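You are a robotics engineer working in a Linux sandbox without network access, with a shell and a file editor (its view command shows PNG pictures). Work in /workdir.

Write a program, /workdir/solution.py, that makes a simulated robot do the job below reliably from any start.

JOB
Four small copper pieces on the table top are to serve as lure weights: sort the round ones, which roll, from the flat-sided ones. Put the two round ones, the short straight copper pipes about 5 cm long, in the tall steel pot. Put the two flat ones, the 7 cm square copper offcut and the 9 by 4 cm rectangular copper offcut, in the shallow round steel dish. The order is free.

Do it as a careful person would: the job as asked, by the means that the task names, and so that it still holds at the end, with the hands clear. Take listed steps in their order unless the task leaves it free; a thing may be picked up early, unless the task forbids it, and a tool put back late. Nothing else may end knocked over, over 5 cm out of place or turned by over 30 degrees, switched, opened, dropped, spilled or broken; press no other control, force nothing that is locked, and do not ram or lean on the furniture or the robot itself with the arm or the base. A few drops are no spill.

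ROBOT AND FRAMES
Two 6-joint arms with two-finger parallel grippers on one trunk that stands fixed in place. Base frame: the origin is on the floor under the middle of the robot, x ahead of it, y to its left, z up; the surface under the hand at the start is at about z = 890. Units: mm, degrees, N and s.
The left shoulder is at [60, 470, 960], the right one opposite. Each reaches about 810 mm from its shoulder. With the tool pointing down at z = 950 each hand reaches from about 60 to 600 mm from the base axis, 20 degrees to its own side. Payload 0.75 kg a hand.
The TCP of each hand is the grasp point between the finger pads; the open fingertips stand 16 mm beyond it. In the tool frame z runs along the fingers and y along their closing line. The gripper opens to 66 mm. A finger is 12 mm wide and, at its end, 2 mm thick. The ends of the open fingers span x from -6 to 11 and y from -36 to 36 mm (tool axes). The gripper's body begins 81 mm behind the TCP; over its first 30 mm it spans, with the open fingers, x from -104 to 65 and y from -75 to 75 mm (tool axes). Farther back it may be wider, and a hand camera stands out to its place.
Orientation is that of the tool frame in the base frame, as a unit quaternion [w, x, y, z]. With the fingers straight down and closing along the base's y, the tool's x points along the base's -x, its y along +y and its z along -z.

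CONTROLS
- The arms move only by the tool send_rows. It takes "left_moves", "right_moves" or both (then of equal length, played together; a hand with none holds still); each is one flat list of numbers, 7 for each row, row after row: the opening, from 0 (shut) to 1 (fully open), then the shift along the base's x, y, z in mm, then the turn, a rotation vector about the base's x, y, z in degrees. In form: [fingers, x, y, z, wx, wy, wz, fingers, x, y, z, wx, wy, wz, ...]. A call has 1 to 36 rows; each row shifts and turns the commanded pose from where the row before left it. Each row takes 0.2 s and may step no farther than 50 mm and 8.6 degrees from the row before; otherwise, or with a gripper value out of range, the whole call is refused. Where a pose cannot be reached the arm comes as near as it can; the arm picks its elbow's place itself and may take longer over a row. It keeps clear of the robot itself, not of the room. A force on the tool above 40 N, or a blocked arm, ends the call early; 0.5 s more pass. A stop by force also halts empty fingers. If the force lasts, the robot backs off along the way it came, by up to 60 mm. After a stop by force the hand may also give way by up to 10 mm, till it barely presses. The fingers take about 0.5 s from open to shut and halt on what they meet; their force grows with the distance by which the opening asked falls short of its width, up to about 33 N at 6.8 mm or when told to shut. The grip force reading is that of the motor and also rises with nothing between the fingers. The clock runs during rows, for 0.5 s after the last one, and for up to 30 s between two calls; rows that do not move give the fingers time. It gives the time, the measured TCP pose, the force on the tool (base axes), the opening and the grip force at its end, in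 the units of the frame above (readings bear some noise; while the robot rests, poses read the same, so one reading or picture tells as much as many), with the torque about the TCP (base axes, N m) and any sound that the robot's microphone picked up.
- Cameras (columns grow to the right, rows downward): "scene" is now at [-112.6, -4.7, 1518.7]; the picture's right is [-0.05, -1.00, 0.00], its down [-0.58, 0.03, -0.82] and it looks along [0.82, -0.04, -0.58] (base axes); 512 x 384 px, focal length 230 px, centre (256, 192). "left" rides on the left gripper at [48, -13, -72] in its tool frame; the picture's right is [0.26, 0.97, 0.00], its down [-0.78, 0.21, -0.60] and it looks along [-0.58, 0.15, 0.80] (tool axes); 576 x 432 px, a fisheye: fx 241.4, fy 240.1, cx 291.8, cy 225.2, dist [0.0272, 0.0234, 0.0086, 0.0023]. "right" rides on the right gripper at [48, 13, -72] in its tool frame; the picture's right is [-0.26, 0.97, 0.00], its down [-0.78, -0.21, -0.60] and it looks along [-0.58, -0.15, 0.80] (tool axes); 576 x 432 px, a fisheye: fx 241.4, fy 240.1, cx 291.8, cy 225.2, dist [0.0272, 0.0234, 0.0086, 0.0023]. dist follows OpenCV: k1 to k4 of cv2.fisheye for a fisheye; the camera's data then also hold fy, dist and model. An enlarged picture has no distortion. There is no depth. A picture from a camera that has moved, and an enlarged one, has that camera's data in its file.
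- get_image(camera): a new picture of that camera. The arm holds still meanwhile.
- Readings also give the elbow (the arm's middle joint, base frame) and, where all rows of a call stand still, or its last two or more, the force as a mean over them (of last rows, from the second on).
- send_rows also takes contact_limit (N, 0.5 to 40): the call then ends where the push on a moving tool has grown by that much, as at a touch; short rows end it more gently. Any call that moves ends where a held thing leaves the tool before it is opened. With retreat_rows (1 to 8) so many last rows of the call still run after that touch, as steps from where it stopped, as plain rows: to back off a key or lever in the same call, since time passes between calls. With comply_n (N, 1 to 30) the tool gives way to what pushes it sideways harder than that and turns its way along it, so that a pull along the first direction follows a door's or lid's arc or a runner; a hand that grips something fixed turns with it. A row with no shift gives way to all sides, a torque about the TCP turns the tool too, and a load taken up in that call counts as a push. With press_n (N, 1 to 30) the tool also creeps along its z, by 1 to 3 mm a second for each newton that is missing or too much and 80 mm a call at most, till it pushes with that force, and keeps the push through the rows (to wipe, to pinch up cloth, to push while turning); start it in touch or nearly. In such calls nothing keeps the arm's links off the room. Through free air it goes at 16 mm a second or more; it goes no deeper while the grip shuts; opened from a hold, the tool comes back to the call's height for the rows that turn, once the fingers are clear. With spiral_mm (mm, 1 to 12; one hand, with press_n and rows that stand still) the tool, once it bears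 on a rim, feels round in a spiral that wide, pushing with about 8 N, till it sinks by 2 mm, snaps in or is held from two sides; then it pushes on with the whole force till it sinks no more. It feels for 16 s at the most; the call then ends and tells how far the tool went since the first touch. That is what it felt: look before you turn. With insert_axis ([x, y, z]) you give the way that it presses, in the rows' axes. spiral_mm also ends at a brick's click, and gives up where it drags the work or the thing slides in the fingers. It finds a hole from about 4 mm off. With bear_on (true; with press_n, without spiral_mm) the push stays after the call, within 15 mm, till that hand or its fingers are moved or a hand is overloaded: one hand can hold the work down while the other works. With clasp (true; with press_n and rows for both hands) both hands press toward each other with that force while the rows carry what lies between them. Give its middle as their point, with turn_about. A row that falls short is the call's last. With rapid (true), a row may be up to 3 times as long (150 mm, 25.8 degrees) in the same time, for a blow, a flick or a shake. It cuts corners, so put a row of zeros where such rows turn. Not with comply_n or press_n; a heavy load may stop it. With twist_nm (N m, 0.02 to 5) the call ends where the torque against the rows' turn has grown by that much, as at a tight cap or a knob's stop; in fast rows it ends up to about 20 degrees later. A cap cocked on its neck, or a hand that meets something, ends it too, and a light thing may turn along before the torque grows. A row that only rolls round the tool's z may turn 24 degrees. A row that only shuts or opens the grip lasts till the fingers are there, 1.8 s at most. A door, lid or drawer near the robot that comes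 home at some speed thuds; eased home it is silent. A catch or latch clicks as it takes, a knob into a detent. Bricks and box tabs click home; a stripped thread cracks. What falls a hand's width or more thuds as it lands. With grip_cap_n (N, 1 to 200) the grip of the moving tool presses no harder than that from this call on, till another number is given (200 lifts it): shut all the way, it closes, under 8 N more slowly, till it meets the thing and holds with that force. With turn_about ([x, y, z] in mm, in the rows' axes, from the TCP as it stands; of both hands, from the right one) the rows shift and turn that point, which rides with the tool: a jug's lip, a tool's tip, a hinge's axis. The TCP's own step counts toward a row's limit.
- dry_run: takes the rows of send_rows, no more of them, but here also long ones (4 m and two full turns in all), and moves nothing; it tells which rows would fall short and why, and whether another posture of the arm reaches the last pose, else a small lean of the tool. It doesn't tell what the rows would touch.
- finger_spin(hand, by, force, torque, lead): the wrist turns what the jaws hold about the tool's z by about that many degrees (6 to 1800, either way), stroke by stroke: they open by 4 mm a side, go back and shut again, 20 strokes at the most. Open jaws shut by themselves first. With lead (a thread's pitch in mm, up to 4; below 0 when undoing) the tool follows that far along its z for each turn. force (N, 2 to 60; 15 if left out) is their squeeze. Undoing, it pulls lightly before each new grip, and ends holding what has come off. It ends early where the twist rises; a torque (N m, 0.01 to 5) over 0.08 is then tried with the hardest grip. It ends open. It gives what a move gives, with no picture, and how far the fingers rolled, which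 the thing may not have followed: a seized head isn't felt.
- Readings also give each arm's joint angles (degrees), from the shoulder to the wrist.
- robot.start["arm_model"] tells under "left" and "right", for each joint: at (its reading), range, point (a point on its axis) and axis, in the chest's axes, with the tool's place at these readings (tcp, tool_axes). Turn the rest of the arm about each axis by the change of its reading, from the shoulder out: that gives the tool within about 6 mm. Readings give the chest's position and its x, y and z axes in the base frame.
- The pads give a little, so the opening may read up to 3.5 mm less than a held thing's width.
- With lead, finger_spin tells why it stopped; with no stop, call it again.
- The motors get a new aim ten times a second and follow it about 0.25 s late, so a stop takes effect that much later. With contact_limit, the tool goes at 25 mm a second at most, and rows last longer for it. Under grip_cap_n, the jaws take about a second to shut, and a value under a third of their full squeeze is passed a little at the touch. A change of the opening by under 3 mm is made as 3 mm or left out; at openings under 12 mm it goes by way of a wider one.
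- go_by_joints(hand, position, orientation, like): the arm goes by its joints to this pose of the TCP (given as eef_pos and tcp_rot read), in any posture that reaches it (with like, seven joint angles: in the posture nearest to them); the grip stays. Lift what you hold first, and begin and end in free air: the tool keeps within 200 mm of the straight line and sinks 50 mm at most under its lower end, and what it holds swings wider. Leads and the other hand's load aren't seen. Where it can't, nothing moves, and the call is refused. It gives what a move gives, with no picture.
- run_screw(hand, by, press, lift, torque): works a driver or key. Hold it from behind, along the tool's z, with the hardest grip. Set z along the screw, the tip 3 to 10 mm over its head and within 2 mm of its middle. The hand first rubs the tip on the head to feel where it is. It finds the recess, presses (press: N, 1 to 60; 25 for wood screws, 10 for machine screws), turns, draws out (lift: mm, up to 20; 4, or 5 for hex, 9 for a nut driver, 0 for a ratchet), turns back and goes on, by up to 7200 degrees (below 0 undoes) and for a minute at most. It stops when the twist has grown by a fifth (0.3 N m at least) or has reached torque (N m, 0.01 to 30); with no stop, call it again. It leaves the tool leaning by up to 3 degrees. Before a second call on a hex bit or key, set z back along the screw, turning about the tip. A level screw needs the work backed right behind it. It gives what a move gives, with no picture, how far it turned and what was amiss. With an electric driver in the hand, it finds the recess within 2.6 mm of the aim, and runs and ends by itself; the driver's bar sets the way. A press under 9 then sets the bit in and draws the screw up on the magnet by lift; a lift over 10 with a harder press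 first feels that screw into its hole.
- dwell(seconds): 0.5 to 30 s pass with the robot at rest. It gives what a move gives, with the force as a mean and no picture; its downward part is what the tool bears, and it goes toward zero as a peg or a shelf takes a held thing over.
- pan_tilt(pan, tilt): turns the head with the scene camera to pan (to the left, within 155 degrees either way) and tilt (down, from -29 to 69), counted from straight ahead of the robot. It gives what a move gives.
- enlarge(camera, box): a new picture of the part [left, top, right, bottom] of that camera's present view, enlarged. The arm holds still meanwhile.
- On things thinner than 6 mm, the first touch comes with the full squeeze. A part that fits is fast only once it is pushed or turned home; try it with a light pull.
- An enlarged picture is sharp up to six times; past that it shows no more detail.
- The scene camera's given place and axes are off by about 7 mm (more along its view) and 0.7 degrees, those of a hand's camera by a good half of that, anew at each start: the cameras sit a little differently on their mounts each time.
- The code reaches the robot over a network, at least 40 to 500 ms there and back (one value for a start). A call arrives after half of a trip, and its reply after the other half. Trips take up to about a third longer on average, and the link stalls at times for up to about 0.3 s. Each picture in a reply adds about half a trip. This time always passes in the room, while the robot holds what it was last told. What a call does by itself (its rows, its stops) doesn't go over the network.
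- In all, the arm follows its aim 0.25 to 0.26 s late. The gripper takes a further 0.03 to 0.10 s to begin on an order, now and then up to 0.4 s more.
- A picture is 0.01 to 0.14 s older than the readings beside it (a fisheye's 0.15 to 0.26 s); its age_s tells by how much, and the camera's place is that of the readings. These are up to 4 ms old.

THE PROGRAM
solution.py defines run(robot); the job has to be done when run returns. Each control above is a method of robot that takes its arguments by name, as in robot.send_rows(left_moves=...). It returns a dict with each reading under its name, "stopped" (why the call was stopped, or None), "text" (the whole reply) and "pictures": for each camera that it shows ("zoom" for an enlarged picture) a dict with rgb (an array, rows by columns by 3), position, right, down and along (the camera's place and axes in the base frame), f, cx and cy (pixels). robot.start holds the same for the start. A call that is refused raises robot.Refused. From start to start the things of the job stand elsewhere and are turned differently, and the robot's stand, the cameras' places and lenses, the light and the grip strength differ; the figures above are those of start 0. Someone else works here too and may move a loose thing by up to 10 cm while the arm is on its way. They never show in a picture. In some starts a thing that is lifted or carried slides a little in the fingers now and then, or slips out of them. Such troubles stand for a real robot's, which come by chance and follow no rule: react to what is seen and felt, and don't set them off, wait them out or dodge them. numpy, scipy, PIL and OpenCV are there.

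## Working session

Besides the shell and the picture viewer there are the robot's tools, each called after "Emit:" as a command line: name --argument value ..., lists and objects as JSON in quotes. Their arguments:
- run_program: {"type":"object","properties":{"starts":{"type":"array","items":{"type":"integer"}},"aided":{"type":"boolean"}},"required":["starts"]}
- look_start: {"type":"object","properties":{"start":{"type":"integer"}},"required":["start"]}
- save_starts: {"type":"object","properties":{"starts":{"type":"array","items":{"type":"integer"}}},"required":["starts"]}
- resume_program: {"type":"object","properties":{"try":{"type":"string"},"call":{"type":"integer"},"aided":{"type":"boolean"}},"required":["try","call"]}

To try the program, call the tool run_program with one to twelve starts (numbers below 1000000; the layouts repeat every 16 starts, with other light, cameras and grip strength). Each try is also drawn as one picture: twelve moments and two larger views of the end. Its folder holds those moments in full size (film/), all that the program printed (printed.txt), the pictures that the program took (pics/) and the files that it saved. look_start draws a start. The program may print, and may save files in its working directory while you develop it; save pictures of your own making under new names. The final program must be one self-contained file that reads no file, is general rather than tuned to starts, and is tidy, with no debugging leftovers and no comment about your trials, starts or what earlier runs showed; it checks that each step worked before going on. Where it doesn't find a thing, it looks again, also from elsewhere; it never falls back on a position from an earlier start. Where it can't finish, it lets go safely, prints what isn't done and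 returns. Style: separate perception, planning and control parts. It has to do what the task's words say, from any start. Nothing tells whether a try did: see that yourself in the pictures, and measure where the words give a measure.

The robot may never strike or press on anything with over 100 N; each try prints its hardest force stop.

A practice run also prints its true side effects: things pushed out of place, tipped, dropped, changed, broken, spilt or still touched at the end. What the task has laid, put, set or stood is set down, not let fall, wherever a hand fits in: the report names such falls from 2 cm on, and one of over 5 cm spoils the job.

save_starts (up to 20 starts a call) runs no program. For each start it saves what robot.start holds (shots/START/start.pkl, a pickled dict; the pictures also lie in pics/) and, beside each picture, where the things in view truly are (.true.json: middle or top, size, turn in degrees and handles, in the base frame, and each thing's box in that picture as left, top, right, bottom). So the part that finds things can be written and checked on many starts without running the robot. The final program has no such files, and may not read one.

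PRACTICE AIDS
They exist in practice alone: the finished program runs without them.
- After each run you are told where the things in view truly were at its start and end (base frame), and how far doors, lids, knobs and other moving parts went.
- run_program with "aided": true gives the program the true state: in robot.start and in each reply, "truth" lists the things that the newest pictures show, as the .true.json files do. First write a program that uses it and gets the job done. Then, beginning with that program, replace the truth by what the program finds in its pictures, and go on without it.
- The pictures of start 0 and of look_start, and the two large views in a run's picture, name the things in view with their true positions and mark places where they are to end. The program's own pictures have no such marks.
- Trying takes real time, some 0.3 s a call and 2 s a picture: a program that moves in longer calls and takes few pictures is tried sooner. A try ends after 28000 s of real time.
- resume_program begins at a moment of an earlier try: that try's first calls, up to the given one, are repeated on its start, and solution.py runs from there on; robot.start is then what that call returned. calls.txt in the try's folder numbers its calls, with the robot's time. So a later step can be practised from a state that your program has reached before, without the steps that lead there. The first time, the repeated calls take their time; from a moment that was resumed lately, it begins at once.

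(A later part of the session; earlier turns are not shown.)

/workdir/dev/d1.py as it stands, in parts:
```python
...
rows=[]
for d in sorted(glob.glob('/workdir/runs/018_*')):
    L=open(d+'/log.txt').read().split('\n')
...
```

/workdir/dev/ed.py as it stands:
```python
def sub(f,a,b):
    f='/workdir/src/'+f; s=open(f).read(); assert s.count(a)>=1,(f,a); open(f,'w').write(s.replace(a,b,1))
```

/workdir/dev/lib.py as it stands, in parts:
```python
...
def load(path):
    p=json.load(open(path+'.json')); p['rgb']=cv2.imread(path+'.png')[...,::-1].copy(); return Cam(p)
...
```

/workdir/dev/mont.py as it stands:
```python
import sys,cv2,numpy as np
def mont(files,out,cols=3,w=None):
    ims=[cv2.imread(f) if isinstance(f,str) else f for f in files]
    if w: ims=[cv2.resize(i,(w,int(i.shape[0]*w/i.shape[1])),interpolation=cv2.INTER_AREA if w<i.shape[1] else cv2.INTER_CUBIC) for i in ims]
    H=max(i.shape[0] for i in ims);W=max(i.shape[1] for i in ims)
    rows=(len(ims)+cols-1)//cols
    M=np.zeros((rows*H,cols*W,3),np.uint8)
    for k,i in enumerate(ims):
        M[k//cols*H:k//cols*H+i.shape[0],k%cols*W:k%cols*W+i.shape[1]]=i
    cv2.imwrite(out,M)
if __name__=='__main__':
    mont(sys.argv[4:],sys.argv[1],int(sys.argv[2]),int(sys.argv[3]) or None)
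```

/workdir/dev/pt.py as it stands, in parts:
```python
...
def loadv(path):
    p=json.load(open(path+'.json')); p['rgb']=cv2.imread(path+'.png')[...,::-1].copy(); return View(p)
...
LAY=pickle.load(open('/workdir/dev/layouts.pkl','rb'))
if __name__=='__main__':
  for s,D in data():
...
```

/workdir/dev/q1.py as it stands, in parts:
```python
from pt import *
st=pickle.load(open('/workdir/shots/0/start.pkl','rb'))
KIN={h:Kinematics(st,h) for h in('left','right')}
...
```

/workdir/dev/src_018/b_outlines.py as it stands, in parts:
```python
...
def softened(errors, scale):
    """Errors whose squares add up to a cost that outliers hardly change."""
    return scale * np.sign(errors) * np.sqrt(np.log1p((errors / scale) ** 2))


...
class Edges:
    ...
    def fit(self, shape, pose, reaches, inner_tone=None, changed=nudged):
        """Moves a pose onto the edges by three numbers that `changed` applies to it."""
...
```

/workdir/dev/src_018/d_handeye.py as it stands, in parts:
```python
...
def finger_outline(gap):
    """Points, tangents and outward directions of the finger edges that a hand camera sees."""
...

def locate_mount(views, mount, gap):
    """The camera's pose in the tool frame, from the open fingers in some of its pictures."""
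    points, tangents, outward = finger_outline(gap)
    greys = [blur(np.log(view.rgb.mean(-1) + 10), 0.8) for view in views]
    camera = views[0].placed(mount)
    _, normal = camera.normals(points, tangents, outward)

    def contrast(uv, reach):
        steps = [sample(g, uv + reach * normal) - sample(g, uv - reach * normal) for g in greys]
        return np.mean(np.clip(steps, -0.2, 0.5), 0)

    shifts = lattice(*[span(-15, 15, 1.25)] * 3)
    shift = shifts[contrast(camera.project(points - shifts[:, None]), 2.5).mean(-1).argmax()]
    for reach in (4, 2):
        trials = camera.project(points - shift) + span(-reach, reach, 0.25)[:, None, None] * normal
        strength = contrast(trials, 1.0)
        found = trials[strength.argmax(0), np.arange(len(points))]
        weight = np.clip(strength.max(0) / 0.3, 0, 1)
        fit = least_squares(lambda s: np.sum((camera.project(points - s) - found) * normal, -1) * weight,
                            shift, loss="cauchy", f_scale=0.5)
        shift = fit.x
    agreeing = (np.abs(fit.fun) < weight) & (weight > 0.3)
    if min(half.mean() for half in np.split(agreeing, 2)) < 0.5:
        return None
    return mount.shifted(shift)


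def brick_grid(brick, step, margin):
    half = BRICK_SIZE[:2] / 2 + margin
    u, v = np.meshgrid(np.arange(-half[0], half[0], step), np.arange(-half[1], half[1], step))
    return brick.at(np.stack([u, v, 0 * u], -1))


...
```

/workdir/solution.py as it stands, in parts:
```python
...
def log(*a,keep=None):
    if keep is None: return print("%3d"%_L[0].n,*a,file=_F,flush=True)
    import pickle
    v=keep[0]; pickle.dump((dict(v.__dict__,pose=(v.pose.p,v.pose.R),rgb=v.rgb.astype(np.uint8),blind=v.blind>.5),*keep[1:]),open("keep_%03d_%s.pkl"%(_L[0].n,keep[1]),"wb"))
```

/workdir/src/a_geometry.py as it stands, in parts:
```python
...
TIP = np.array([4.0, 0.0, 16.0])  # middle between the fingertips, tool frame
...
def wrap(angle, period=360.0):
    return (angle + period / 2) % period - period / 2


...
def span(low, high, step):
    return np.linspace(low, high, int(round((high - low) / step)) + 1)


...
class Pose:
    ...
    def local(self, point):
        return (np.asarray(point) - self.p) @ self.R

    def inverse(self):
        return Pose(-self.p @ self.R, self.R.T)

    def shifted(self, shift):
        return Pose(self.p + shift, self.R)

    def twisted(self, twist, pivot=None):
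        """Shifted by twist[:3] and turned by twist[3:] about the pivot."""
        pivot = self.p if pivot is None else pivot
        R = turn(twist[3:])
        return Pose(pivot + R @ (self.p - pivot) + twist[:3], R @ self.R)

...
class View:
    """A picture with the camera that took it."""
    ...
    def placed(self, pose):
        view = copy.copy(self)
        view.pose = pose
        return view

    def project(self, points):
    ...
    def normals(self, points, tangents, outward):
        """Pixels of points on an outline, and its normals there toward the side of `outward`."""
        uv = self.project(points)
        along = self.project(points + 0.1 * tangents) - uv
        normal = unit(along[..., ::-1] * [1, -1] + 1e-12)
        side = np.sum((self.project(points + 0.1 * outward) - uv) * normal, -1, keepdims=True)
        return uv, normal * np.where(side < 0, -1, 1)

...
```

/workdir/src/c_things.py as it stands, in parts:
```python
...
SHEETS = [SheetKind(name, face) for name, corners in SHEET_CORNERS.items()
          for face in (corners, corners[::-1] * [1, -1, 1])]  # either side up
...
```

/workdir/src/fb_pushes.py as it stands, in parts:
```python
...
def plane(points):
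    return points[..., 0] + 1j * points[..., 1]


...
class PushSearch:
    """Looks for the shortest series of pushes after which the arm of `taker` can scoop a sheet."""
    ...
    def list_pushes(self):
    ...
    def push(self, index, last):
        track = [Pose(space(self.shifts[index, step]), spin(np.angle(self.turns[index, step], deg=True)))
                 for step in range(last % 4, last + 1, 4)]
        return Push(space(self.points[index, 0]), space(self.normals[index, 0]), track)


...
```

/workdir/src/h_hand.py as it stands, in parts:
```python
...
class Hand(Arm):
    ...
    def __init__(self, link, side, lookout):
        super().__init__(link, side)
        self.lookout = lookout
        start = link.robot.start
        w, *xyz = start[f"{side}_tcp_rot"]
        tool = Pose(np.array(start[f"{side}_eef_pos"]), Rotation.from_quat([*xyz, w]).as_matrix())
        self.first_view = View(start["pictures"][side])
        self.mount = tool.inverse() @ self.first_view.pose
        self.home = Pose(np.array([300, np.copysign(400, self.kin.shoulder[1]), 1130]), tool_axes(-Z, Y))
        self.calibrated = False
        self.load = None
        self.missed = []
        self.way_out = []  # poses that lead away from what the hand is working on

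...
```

```bash
cd /workdir/dev && cat > m1.py <<'E'
from pt import *
import inspect
src=inspect.getsource if 0 else None
def mount_dbg(views, mount, gap):
    code=open('/workdir/src/d_handeye.py').read()
    code=code[code.index('def locate_mount'):code.index('def brick_grid')].replace("    if min(half.mean()","    DBG.update(shift=shift,ag=[h.mean() for h in np.split(agreeing,2)],w=weight,fun=fit.fun,found=found,agreeing=agreeing)\n    if min(half.mean()")
    exec(code,globals()); return locate_mount(views,mount,gap)
DBG={}
st=pickle.load(open('/workdir/shots/0/start.pkl','rb'))
def nominal(side):
    w,*xyz=st[side+'_tcp_rot']; tool=Pose(np.array(st[side+'_eef_pos']),Rotation.from_quat([*xyz,w]).as_matrix()); return tool.inverse()@View(st['pictures'][side]).pose
if __name__=='__main__':
    d='/workdir/runs/020_start66/pics/'; fs=sorted(glob.glob(d+'*_right.json'))[:7]
    vs=[loadv(f[:-5]) for f in fs]
    # this start's nominal mount: first camera pose against the others is unknown offline, so use that of start 0
    m=nominal('right')
    for n in (2,3,7):
        r=mount_dbg(vs[:n],m,66.); print(n,r is not None,DBG['shift'],DBG['ag'])
    im=np.mean([v.rgb for v in vs],0); v=vs[3].placed(m.shifted(DBG['shift']))
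    big=cv2.resize(np.clip(255*(v.rgb/255)**.6,0,255).astype(np.uint8)[...,::-1],None,fx=2.4,fy=2.4,interpolation=cv2.INTER_CUBIC)
    for u,a in zip(v.project(finger_outline(66.)[0]),DBG['agreeing']): cv2.circle(big,tuple(int(x) for x in np.round((u+.5)*2.4-.5)),2,(0,255,0) if a else (0,0,255),-1)
    cv2.imwrite('a.png',big[300:])
E
python3 m1.py
```

```text
2 False [-4.7 -1.7  5.4] [np.float64(0.9459459459459459), np.float64(0.2972972972972973)]
3 False [-4.6 -1.7  5.6] [np.float64(0.972972972972973), np.float64(0.2702702702702703)]
7 False [-4.6 -1.7  5.5] [np.float64(1.0), np.float64(0.40540540540540543)]
```

View /workdir/dev/a.png

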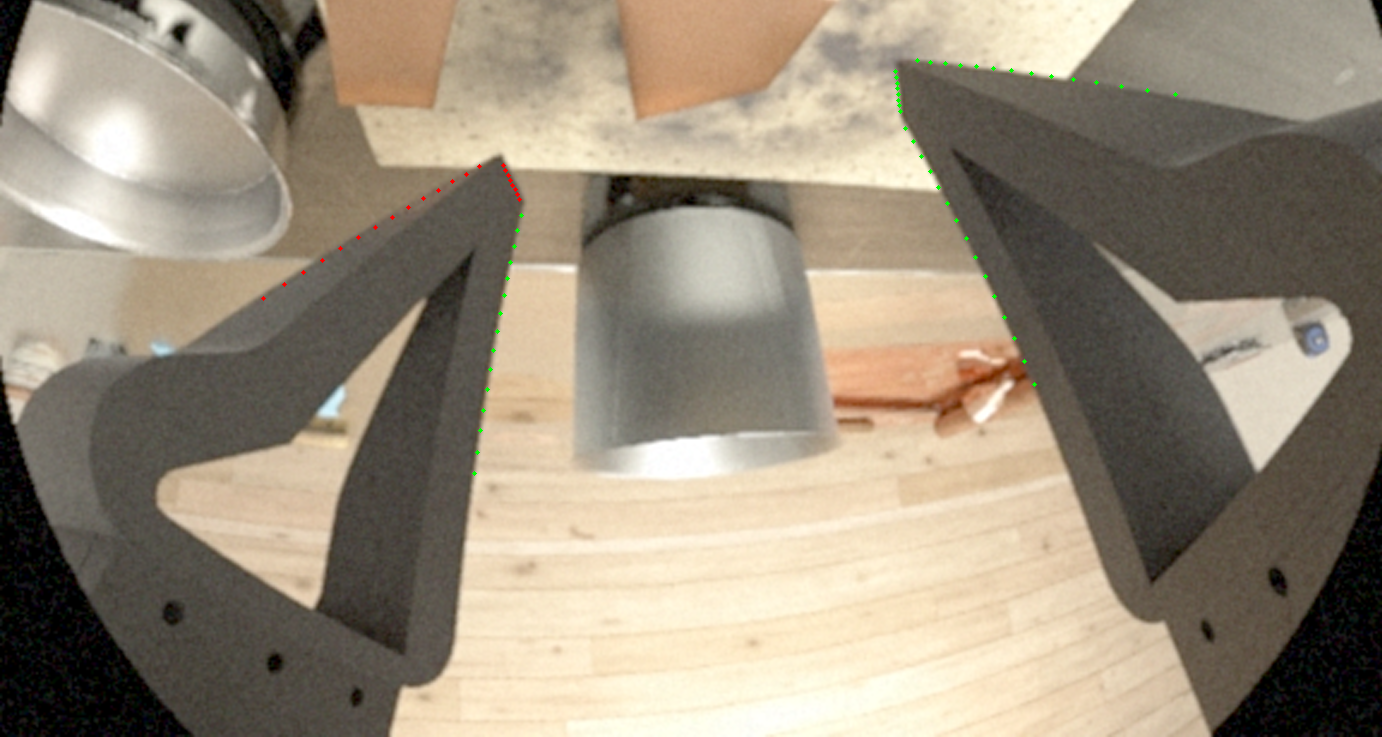

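Emit:
save_starts --starts '[50,51,55,56,57,58,59,60,62,63,64,65,66,67,68,69,70,71,76,77]'

```text
shots/50: start.pkl, pics/000_scene.true.json, pics/000_right.true.json, pics/000_left.true.json
shots/51: start.pkl, pics/000_scene.true.json, pics/000_right.true.json, pics/000_left.true.json
shots/55: start.pkl, pics/000_scene.true.json, pics/000_right.true.json, pics/000_left.true.json
shots/56: start.pkl, pics/000_scene.true.json, pics/000_right.true.json, pics/000_left.true.json
shots/57: start.pkl, pics/000_scene.true.json, pics/000_right.true.json, pics/000_left.true.json
shots/58: start.pkl, pics/000_scene.true.json, pics/000_right.true.json, pics/000_left.true.json
shots/59: start.pkl, pics/000_scene.true.json, pics/000_right.true.json, pics/000_left.true.json
shots/60: start.pkl, pics/000_scene.true.json, pics/000_right.true.json, pics/000_left.true.json
shots/62: start.pkl, pics/000_scene.true.json, pics/000_right.true.json, pics/000_left.true.json
shots/63: start.pkl, pics/000_scene.true.json, pics/000_right.true.json, pics/000_left.true.json
shots/64: start.pkl, pics/000_scene.true.json, pics/000_right.true.json, pics/000_left.true.json
shots/65: start.pkl, pics/000_scene.true.json, pics/000_right.true.json, pics/000_left.true.json
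shots/66: start.pkl, pics/000_scene.true.json, pics/000_right.true.json, pics/000_left.true.json
shots/67: start.pkl, pics/000_scene.true.json, pics/000_right.true.json, pics/000_left.true.json
shots/68: start.pkl, pics/000_scene.true.json, pics/000_right.true.json, pics/000_left.true.json
shots/69: start.pkl, pics/000_scene.true.json, pics/000_right.true.json, pics/000_left.true.json
shots/70: start.pkl, pics/000_scene.true.json, pics/000_right.true.json, pics/000_left.true.json
shots/71: start.pkl, pics/000_scene.true.json, pics/000_right.true.json, pics/000_left.true.json
shots/76: start.pkl, pics/000_scene.true.json, pics/000_right.true.json, pics/000_left.true.json
shots/77: start.pkl, pics/000_scene.true.json, pics/000_right.true.json, pics/000_left.true.json
```

```bash
cd /workdir/dev && python3 - <<'E'
from ed import sub
sub('d_handeye.py','''    shift = shifts[contrast(camera.project(points - shifts[:, None]), 2.5).mean(-1).argmax()]
    for reach in (4, 2):
        trials = camera.project(points - shift) + span(-reach, reach, 0.25)[:, None, None] * normal
        strength = contrast(trials, 1.0)
        found = trials[strength.argmax(0), np.arange(len(points))]
        weight = np.clip(strength.max(0) / 0.3, 0, 1)
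        fit = least_squares(lambda s: np.sum((camera.project(points - s) - found) * normal, -1) * weight,
                            shift, loss="cauchy", f_scale=0.5)
        shift = fit.x
    agreeing = (np.abs(fit.fun) < weight) & (weight > 0.3)
    if min(half.mean() for half in np.split(agreeing, 2)) < 0.5:
        return None
    return mount.shifted(shift)
''','''    twist = np.r_[shifts[contrast(camera.project(points - shifts[:, None]), 2.5).mean(-1).argmax()], 0, 0, 0]

    def pixels(twist):
        return camera.placed(mount.twisted(twist)).project(points)

    for reach in (4, 3):
        trials = pixels(twist) + span(-reach, reach, 0.25)[:, None, None] * normal
        strength = contrast(trials, 1.0)
        found = trials[strength.argmax(0), np.arange(len(points))]
        weight = np.clip(strength.max(0) / 0.3, 0, 1)
        twist = least_squares(lambda t: np.r_[softened(np.sum((pixels(t) - found) * normal, -1), 1) * weight, 2 * t[3:]],
                              twist).x
    agreeing = (np.linalg.norm(pixels(twist) - found, axis=1) < 2) & (weight > 0.3)
    return mount.twisted(twist) if min(half.mean() for half in np.split(agreeing, 2)) > 0.5 else None
''')
E
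cat > m2.py <<'E'
from pt import *
new=open('/workdir/src/d_handeye.py').read(); old=open('/workdir/dev/src_018/d_handeye.py').read()
cut=lambda c:c[c.index('def locate_mount'):c.index('def brick_grid')]
DBG={}
exec(cut(old).replace('locate_mount','old_mount').replace("    if min(half.mean()","    DBG.update(o=min(h.mean() for h in np.split(agreeing,2)),os=shift)\n    if min(half.mean()"))
exec(cut(new).replace("    return mount.twisted(twist) if","    DBG.update(n=min(h.mean() for h in np.split(agreeing,2)),t=twist,rms=np.sqrt(np.median(np.sum((pixels(twist)-found)**2,1))))\n    return mount.twisted(twist) if"))
for d in sorted(glob.glob('/workdir/runs/018_*')+glob.glob('/workdir/runs/020_*')):
    s=d.split('start')[1]; st=pickle.load(open('/workdir/shots/%s/start.pkl'%s,'rb')); out=[s]
    for side in('left','right'):
        w,*xyz=st[side+'_tcp_rot']; tool=Pose(np.array(st[side+'_eef_pos']),Rotation.from_quat([*xyz,w]).as_matrix()); m=tool.inverse()@View(st['pictures'][side]).pose
        vs=[loadv(f[:-5]) for f in sorted(glob.glob(d+'/pics/*_%s.json'%side))[:2]]
        if len(vs)<2: continue
        old_mount(vs,m,66.); locate_mount(vs,m,66.)
        tipdiff=m.twisted(DBG['t']).local(TIP)-m.shifted(DBG['os']).local(TIP)
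        out+=['| old %.2f new %.2f med %.2f'%(DBG['o'],DBG['n'],DBG['rms']),DBG['t'],tipdiff]
    print(*out)
E
python3 m2.py
```

```text
50 | old 0.70 new 0.86 med 0.48 [ 1.8 -0.   5.2 -0.1  0.1 -0.3] [0.1 0.1 0. ] | old 0.70 new 0.70 med 0.32 [-1.1  2.3 -1.   0.  -0.3  0.2] [-0.1 -0.1 -0. ]
51 | old 0.73 new 0.84 med 0.29 [-6.  -0.6  4.1 -0.3  0.1  0.1] [-0.1  0.1 -0.2] | old 0.89 new 0.89 med 0.28 [ 2.9  2.5 -6.2  0.3 -0.1 -0. ] [ 0.1  0.  -0.3]
55 | old 0.81 new 0.92 med 0.59 [-1.3  2.5  4.7 -0.3 -0.1 -0.1] [-0.  -0.1  0.2] | old 0.92 new 0.95 med 0.25 [ 3.8  3.8 -1.   0.2 -0.1 -0. ] [ 0.1  0.  -0.2]
56 | old 0.73 new 0.76 med 0.29 [ 3.8 -0.1  1.4 -0.2 -0.1  0. ] [-0.  -0.1  0.1] | old 0.81 new 0.89 med 0.20 [ 7.  -1.  -3.8 -0.   0.1  0.2] [-0.   0.   0.1]
57 | old 0.84 new 0.89 med 0.32 [-3.5 -5.6  2.9 -0.3  0.3 -0.2] [ 0.   0.2 -0. ] | old 0.38 new 0.78 med 0.34 [-5.3 -0.6  2.8  0.5 -0.1 -0.3] [ 0.4 -0.5  0.2]
58 | old 0.81 new 0.86 med 0.28 [-1.6  0.9 12.1  0.4 -0.3  0.2] [ 0.  -0.2  0.2] | old 0.81 new 0.86 med 0.35 [-0.8  1.4  3.2  0.2 -0.2 -0.1] [ 0.  -0.2  0.1]
59 | old 0.84 new 0.89 med 0.29 [ 2.3  0.2 -0.3 -0.2 -0.3  0. ] [ 0.  -0.1 -0.1] | old 0.73 new 0.81 med 0.38 [ 3.8 -1.5 -1.7 -0.3  0.1 -0.2] [ 0.   0.1 -0. ]
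60 | old 0.73 new 0.95 med 0.54 [-4.5 -2.8  4.9 -0.3  0.3 -0.3] [-0.   0.2 -0. ] | old 0.76 new 1.00 med 0.26 [-3.2  1.9  7.2 -0.1 -0.4 -0.3] [ 0.1 -0.3  0.3]
62 | old 0.81 new 0.89 med 0.33 [-6.  -3.7  0.3 -0.3 -0.3  0. ] [-0.  -0.1 -0.1] | old 0.89 new 1.00 med 0.36 [-3.5  2.5  8.4 -0.1 -0.4  0. ] [-0.1 -0.1 -0.1]
63 | old 0.57 new 0.97 med 0.35 [ 0.9 -0.   3.6 -0.3  0.2  0.4] [-0.4 -0.4  0.9] | old 0.65 new 0.65 med 0.32 [-5.3 -5.3  9.   0.  -0.1  0.2] [-0.1  0.  -0.2]
64 | old 0.68 new 0.84 med 0.45 [-3.8 -0.4  6.1 -0.1  0.1  0.1] [-0. -0.  0.] | old 0.92 new 1.00 med 0.26 [ 4.4  0.1 -0.8  0.1 -0.3  0. ] [-0.  -0.1 -0. ]
65 | old 0.81 new 0.86 med 0.37 [ 0.9 -2.2 -1.4 -0.4 -0.1 -0.3] [ 0.1 -0.  -0.1] | old 0.81 new 0.97 med 0.24 [ 2.2  0.8 -6.8 -0.3 -0.4  0.3] [-0.2 -0.  -0. ]
66 | old 0.76 new 0.86 med 0.37 [ 8.5 -2.6 -6.7  0.1 -0.  -0.2] [ 0.1  0.  -0.1] | old 0.24 new 0.51 med 0.28 [-6.1 -2.   5.1  0.1  0.  -0.4] [ 0.3 -0.4  0.5]
67 | old 0.86 new 0.92 med 0.31 [ 2.6 -2.9  5.8 -0.2  0.2 -0.2] [-0.   0.1 -0.1] | old 0.89 new 0.89 med 0.21 [ 4.7 -1.3 -3.2  0.1 -0.2 -0.1] [ 0.  -0.  -0.2]
68 | old 0.65 new 0.86 med 0.44 [-5.4  2.8  2.6 -0.5  0.1 -0.1] [-0.2 -0.4  0.6] | old 0.84 new 0.95 med 0.34 [-2.9 -4.6  6.6  0.2 -0.2 -0.1] [ 0.1 -0.2  0.1]
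69 | old 0.65 new 0.76 med 0.48 [ 1.7  3.9  6.  -0.1  0.2  0.3] [-0.1 -0.1 -0.1] | old 0.86 new 0.89 med 0.36 [ 2.8  2.6 -3.4  0.4 -0.1  0.3] [-0.  -0.  -0.1]
70 | old 0.86 new 1.00 med 0.25 [ 6.1  0.  -4.  -0.4 -0.1  0. ] [-0.1 -0.1 -0. ] | old 0.49 new 0.70 med 0.50 [-1.4 -3.5  3.5  0.7  0.1 -0.2] [ 0.5 -0.5  0.7]
71 | old 0.57 new 0.92 med 0.42 [-0.6 -0.4  4.   0.   0.  -0.6] [ 0.3  0.3 -0.1] | old 0.76 new 0.86 med 0.22 [ 2.7  1.8 -0.6 -0.2 -0.   0.3] [-0.3 -0.   0.1]
76 | old 0.81 new 0.89 med 0.29 [ 0.5 -2.   4.1 -0.1 -0.1 -0. ] [-0.  -0.  -0.1] | old 0.86 new 0.97 med 0.27 [ 1.2  2.8  1.   0.1 -0.1 -0.3] [ 0.1 -0.2  0.2]
77 | old 0.84 new 0.89 med 0.37 [ 3.8  1.8 -0.8 -0.3  0.2 -0.2] [ 0.   0.1 -0.1] | old 0.89 new 0.92 med 0.33 [ 0.2  4.1 -2.6  0.3 -0.2  0.2] [-0.  -0.2  0.1]
```

```bash
cd /workdir/dev && sed -i 's/for d in sorted(glob.glob(.\/workdir\/runs\/018_\*.)+glob.glob(.\/workdir\/runs\/020_\*.)):/for d,N in itertools.product(["\/workdir\/runs\/020_start66"],(2,3,4,7)):/; s/%side))\[:2\]/%side))[:N]/' m2.py && python3 m2.py; cat sh.py; python3 sh.py 020 | cut -c1-150
```

```text
66 | old 0.76 new 0.86 med 0.37 [ 8.5 -2.6 -6.7  0.1 -0.  -0.2] [ 0.1  0.  -0.1] | old 0.24 new 0.51 med 0.28 [-6.1 -2.   5.1  0.1  0.  -0.4] [ 0.3 -0.4  0.5]
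66 | old 0.86 new 0.95 med 0.35 [ 8.5 -2.8 -6.6  0.  -0.1 -0.3] [ 0.1 -0.  -0.1] | old 0.27 new 0.59 med 0.33 [-6.1 -2.1  5.2 -0.  -0.  -0.5] [ 0.3 -0.5  0.5]
66 | old 0.92 new 0.97 med 0.27 [ 8.7 -2.9 -7.  -0.1 -0.2 -0.3] [ 0.1 -0.  -0.2] | old 0.41 new 1.00 med 0.27 [-6.1 -1.8  4.8  0.2  0.1 -0.4] [ 0.3 -0.5  0.6]
66 | old 0.97 new 0.97 med 0.24 [ 8.8 -2.8 -7.4  0.1 -0.1 -0.3] [ 0.2 -0.   0. ] | old 0.41 new 0.81 med 0.33 [-6.  -1.7  4.9  0.3  0.  -0.4] [ 0.3 -0.5  0.6]
import sys,glob,re,os,numpy as np
num=lambda s:np.array([float(v) for v in re.findall(r'-?\d+\.?\d*',s)])
for pat in sys.argv[1:]:
  for d in sorted(glob.glob('/workdir/runs/%s*'%pat)):
    L=open(d+'/log.txt').read().split('\n'); print('==',os.path.basename(d))
    for i,l in enumerate(L):
        m=re.match(r'\s*(\d+) SHIFT (\d+) (\w+) (\w+) offcut (\[.*?\]) -> (\[.*?\]) (-?\d+)',l)
        if not m: continue
        prev=[x for x in L[:i] if 'sheet '+m[4] in x]; nxt=[x for x in L[i:] if 'sheet '+m[4] in x]
        if not nxt: continue
        f=lambda x:num(x.split('offcut')[1])
        a,b=f(prev[-1]),f(nxt[0]); F=[x.split('F')[1] for x in L[i:i+8] if 'pressed' in x][:1]
        print(m[1],m[2],m[3],m[4][:4],'at',a[1:3],'want',(num(m[6])-num(m[5]))[:2].round(),(int(m[7])-a[4]+180)%360-180,'got',(b-a)[1:3].round(),(b[4]-a[4]+180)%360-180,F)
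== 020_start64
== 020_start65
== 020_start66
== 020_start67
== 020_start68
== 020_start69
== 020_start70
== 020_start71
== 020_start76
== 020_start77
```

```bash
cd /workdir/dev && cat > sh.py <<'E'
"""pushes: wanted and got (in the brick's frame), and how far the brick was dragged"""
import sys,glob,re,os,numpy as np
np.set_printoptions(precision=0,suppress=True)
num=lambda s:np.array([float(v) for v in re.findall(r'-?\d+\.?\d*',s)])
rows=[]; V='-v' in sys.argv
for pat in [a for a in sys.argv[1:] if a!='-v']:
  for d in sorted(glob.glob('/workdir/runs/%s*'%pat)):
    L=open(d+'/log.txt').read().split('\n')
    for i,l in enumerate(L):
        m=re.match(r'\s*(\d+) SHIFT (\d+) (\w+) (\w+) offcut (\[.*?\]) -> (\[.*?\]) (-?\d+)',l)
        if not m: continue
        has=lambda x:('sheet '+m[4] in x or 'find '+m[4] in x)
        j=next((k for k in range(i,len(L)) if 'survey' in L[k]),None)
        if j is None or not any('pressed' in x for x in L[i:j]): continue
        prev=[x for x in L[:i] if has(x)]; nxt=[x for x in L[i:] if has(x)]
        if not nxt: continue
        f=lambda x:num(x.split('offcut')[1])
        a,b=f(prev[-1]),f(nxt[0]); B0=num([x for x in L[:i] if 'survey' in x][-1].split('brick')[1])[:4]; B1=num(L[j].split('brick')[1])[:4]
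        want=(num(m[6])-num(m[5]))[:2]; wy=(int(m[7])-a[4]+180)%360-180; got=(b-a)[1:3]-(B1-B0)[:2]; gy=(b[4]-a[4]-(B1-B0)[3]+180)%360-180
        land=num([x for x in L[i:j] if 'landed' in x][0].split('landed')[1])
        rows.append([np.linalg.norm(got-want),abs(gy-wy),np.linalg.norm((B1-B0)[:2]),np.linalg.norm(want),abs(wy)])
        if V or rows[-1][0]>7 or rows[-1][1]>8 or rows[-1][2]>1.5: print(d[-5:],m[1],m[3][0],m[4][:4],'want',want,wy,'got',got,'%.0f'%gy,'brick',(B1-B0)[[0,1,3]],'land z %.1f F %.0f'%(land[2],land[5]))
r=np.array(rows); np.set_printoptions(precision=1); print(len(r),'pushes; err mm, err deg, drag, len, turn: median',np.median(r,0),'mean',r.mean(0),'90%',np.percentile(r,90,0))
E
python3 sh.py 018 020
```

```text
art50 107 l squa want [-26.  34.] 25.0 got [-20.  41.] 25 brick [0. 0. 0.] land z -2.0 F 18
art55 114 l squa want [-39. -34.] 30.0 got [-28. -36.] 30 brick [-0. -0.  0.] land z 0.0 F 22
art55 131 l squa want [-25.  34.] 38.0 got [-18.  39.] 40 brick [0. 0. 0.] land z -0.3 F 8
art57 118 l squa want [-29.   3.] 24.0 got [-26.  -4.] 23 brick [ 0. -0.  0.] land z -2.2 F 18
art58 57 l rect want [-42. -15.] 6.0 got [-39. -22.] 2 brick [0. 0. 0.] land z -0.4 F 18
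art58 104 l squa want [  1. -23.] -35.0 got [ -0. -21.] -30 brick [ 3. -4. -0.] land z 0.4 F 24
art58 119 l squa want [-22. -25.] -41.0 got [-18. -26.] -50 brick [-0. -0. -0.] land z 0.7 F 22
art60 103 l squa want [-27. -52.] 11.0 got [ -4. -52.] 16 brick [-0. -0.  0.] land z -1.5 F 20
art64 104 l squa want [-41.   4.] -42.0 got [-18.  14.] -23 brick [0. 0. 0.] land z -0.4 F 20
art64 120 l squa want [ 18. -10.] 3.0 got [16. -2.] 2 brick [ 4. -3. -1.] land z -1.7 F 20
art64 138 l squa want [17. -5.] -1.0 got [15. -2.] -1 brick [ 4. -2. -1.] land z -1.2 F 19
art64 153 l squa want [13. -8.] -2.0 got [10. -2.] -2 brick [ 3. -2. -1.] land z -1.7 F 18
art64 184 l squa want [-17.   7.] -19.0 got [-9. 13.] -19 brick [-0.  0.  0.] land z -1.5 F 19
art65 111 l squa want [-17. -40.] 26.0 got [ -7. -38.] 29 brick [ 0. -0.  0.] land z -1.6 F 19
art68 120 l squa want [-24. -15.] -25.0 got [-23.  -4.] -25 brick [-1. -2. -0.] land z -0.2 F 22
art68 137 l squa want [-31. -10.] -26.0 got [-28.   5.] -30 brick [-0.  0.  0.] land z -0.8 F 22
art70 77 l rect want [-19. -18.] 24.0 got [-14. -13.] 17 brick [0. 0. 0.] land z -1.3 F 19
art70 118 l squa want [  5. -28.] -45.0 got [  5. -27.] -39 brick [ 2. -3. -0.] land z -1.1 F 22
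art71 124 l squa want [-30.  40.] 30.0 got [-22.  48.] 30 brick [0. 0. 0.] land z -1.1 F 18
art76 101 l squa want [-26. -53.] 12.0 got [ -4. -41.] 12 brick [-2. -9.  1.] land z -0.2 F 23
60 pushes; err mm, err deg, drag, len, turn: median [ 2.7  1.   0.1 31.2 10. ] mean [ 5.   1.9  0.6 31.2 16.1] 90% [10.8  4.2  2.6 48.  35.3]
```

```bash
cd /workdir/dev && nproc && cat > ps.py <<'E'
"""quasi-static pushing with rim friction, and its fit to the logged pushes"""
from pt import *
import re,cmath,math
def simulate(corners,path,mu,c,half=4.5):
    """path: (point, normal) pairs as complex numbers in the sheet's first frame -> shift, turn"""
    P,F=0j,1+0j; C=[complex(z) for z in corners]; N=[1j*(b-a)/abs(b-a) for a,b in zip(C,C[1:]+C[:1])]
    for (p0,n0),(p1,n1) in zip(path,path[1:]):
        k=int(abs(p1-p0)/.25)+1
        for i in range(k):
            for s in((1,-1) if i%2 else(-1,1)):
                at=lambda t:p0+(p1-p0)*t+s*half*1j*(n0+(n1-n0)*t)
                q=(at((i+1)/k)-P)/F; v=(at((i+1)/k)-at(i/k))/F
                d,n=min((((q-a)/n).real,j) for j,(a,n) in enumerate(zip(C,N))); n=N[n]
                if d<=0: continue
                d=min(d,1.); vn=max((v/n).real,1e-3); v=n*complex(d,(v/n).imag*min(d/vn,1))
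                r=1j*q; dot=lambda a,b:(a.conjugate()*b).real
                f=v-r*dot(r,v)/(c*c+abs(r)**2); g=f/n
                if abs(g.imag)>mu*g.real:
                    f=n*complex(1,math.copysign(mu,g.imag)); f*=d/dot(n,f+r*dot(r,f)/c/c)
                P+=F*f; F*=cmath.exp(1j*dot(r,f)/c/c)
    return P,math.degrees(cmath.phase(F))
def path_of(push):
    p,n=complex(plane(push.point)),complex(plane(push.normal))
    return [(p-5*n,n),(p,n)]+[(complex(plane(t.at(push.point))),complex(plane(t.R@push.normal))) for t in push.track]
if __name__=='__main__':
  num=lambda s:np.array([float(v) for v in re.findall(r'-?\d+\.?\d*',s)])
  D=[]
  for d in sorted(sum((glob.glob('/workdir/runs/%s*'%a) for a in sys.argv[1:]),[])):
    L=open(d+'/log.txt').read().split('\n')
    for i,l in enumerate(L):
        m=re.match(r'\s*(\d+) SHIFT (\d+) (\w+) (\w+) offcut (\[.*?\]) -> (\[.*?\]) (-?\d+)',l)
        if not m: continue
        has=lambda x:('sheet '+m[4] in x or 'find '+m[4] in x)
        j=next((k for k in range(i,len(L)) if 'survey' in L[k]),None)
        if j is None or not any('pressed' in x for x in L[i:j]): continue
        prev=[x for x in L[:i] if has(x)]; nxt=[x for x in L[i:] if has(x)]
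        if not nxt: continue
        f=lambda x:num(x.split('offcut')[1])
        a,b=f(prev[-1]),f(nxt[0]); B0=num([x for x in L[:i] if 'survey' in x][-1].split('brick')[1])[:4]; B1=num(L[j].split('brick')[1])[:4]
        if np.linalg.norm((B1-B0)[:2])>1.5: continue
        F=np.exp(1j*np.radians(a[4])); want=plane(num(m[6])-num(m[5]))/F; wy=wrap(int(m[7])-a[4]); got=plane((b-a)[1:3])/F; gy=wrap(b[4]-a[4])
        S=PushSearch.__new__(PushSearch); S.corners=plane(SHEETS[0 if m[4]=='square' else 2].corners); S.list_pushes()
        e=np.abs(S.shifts-want)+np.abs(np.angle(S.turns,deg=True)-wy)/2; at=np.unravel_index(e.argmin(),e.shape)
        slant=np.angle(S.shifts[at[0],0]/S.normals[at[0],0],deg=True)
        D.append((S.corners,path_of(S.push(*at)),got,gy,slant,abs(got-want),gy-wy,e.min()))
  for sl in(0,12,24):
    r=np.array([d[5:7] for d in D if abs(abs(d[4])-sl)<6]); print(sl,len(r),'mean err',np.abs(r).mean(0),'max',np.abs(r).max(0))
  for c in(28,32,36,40):
    for mu in(.15,.25,.35,.45,.6):
        E=np.array([(abs(P-d[2]),abs(y-d[3])) for d in D for P,y in[simulate(d[0],d[1],mu,c)]]); print(c,mu,E.mean(0),E.max(0),end=' | ')
    print()
E
python3 ps.py 018 020
```

```text
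2
0 33 mean err [1.9 1.3] max [7.3 7. ]
12 15 mean err [6.8 1.7] max [11.2  9. ]
24 5 mean err [15.3  6. ] max [24.8 19. ]
28 0.15 [3.1 2.7] [12.  22.3] | 28 0.25 [3.8 2.8] [14.3 23.8] | 28 0.35 [4.1 2.9] [16.5 25.7] | 28 0.45 [4.3 3. ] [20.4 27.5] | 28 0.6 [4.4 3.1] [23.  29.2] | 
32 0.15 [3.1 1.8] [14.9 17. ] | 32 0.25 [3.8 1.8] [17.  18.8] | 32 0.35 [4.2 1.9] [19.8 20.3] | 32 0.45 [4.4 1.9] [22.5 20.8] | 32 0.6 [4.5 1.9] [23.9 21.5] | 
36 0.15 [3.3 1.8] [17.7 12.3] | 36 0.25 [3.9 1.8] [19.4 14.4] | 36 0.35 [4.3 1.9] [21.1 18. ] | 36 0.45 [4.5 1.9] [23.8 19. ] | 36 0.6 [4.6 1.9] [25.2 19.2] | 
40 0.15 [3.6 2.3] [20.6  9.8] | 40 0.25 [4.2 2.3] [22.3 10.3] | 40 0.35 [4.6 2.4] [23.3 16.3] | 40 0.45 [4.7 2.4] [25.4 16.9] | 40 0.6 [4.8 2.4] [26.1 17. ] | 
```

```bash
cd /workdir/dev && sed -i 's/for c in(28,32,36,40):/for c in(28,30,32,34,36):/; s/for mu in(.15,.25,.35,.45,.6):/for mu in(0,.03,.06,.1,.15):/' ps.py && python3 ps.py 018 020
```

```text
0 33 mean err [1.9 1.3] max [7.3 7. ]
12 15 mean err [6.8 1.7] max [11.2  9. ]
24 5 mean err [15.3  6. ] max [24.8 19. ]
28 0 [2.2 2.7] [ 5.7 12.5] | 28 0.03 [2.3 2.7] [ 6.5 12.7] | 28 0.06 [2.5 2.7] [ 8.1 13.6] | 28 0.1 [2.8 2.7] [10.1 18.4] | 28 0.15 [3.1 2.7] [12.  22.3] | 
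30 0 [2.  1.9] [ 6.3 10.2] | 30 0.03 [2.2 1.9] [ 7.2 10.3] | 30 0.06 [2.4 1.9] [ 8.7 10.4] | 30 0.1 [2.7 1.9] [11.2 15.2] | 30 0.15 [3.1 2. ] [13.4 19.6] | 
32 0 [1.9 1.6] [6.8 8.8] | 32 0.03 [2.1 1.6] [7.9 8.8] | 32 0.06 [2.4 1.6] [9.3 8.9] | 32 0.1 [2.7 1.6] [12.5 12.8] | 32 0.15 [3.1 1.8] [14.9 17. ] | 
34 0 [2.  1.5] [7. 8.] | 34 0.03 [2.1 1.6] [8.6 8. ] | 34 0.06 [2.4 1.6] [10.2  8.1] | 34 0.1 [2.7 1.6] [13.7 10.4] | 34 0.15 [3.2 1.7] [16.3 14.6] | 
36 0 [2.1 1.8] [7.3 7.2] | 36 0.03 [2.2 1.7] [9.2 7.4] | 36 0.06 [2.4 1.7] [11.   7.5] | 36 0.1 [2.8 1.7] [14.8  8. ] | 36 0.15 [3.3 1.8] [17.7 12.3] | 
```

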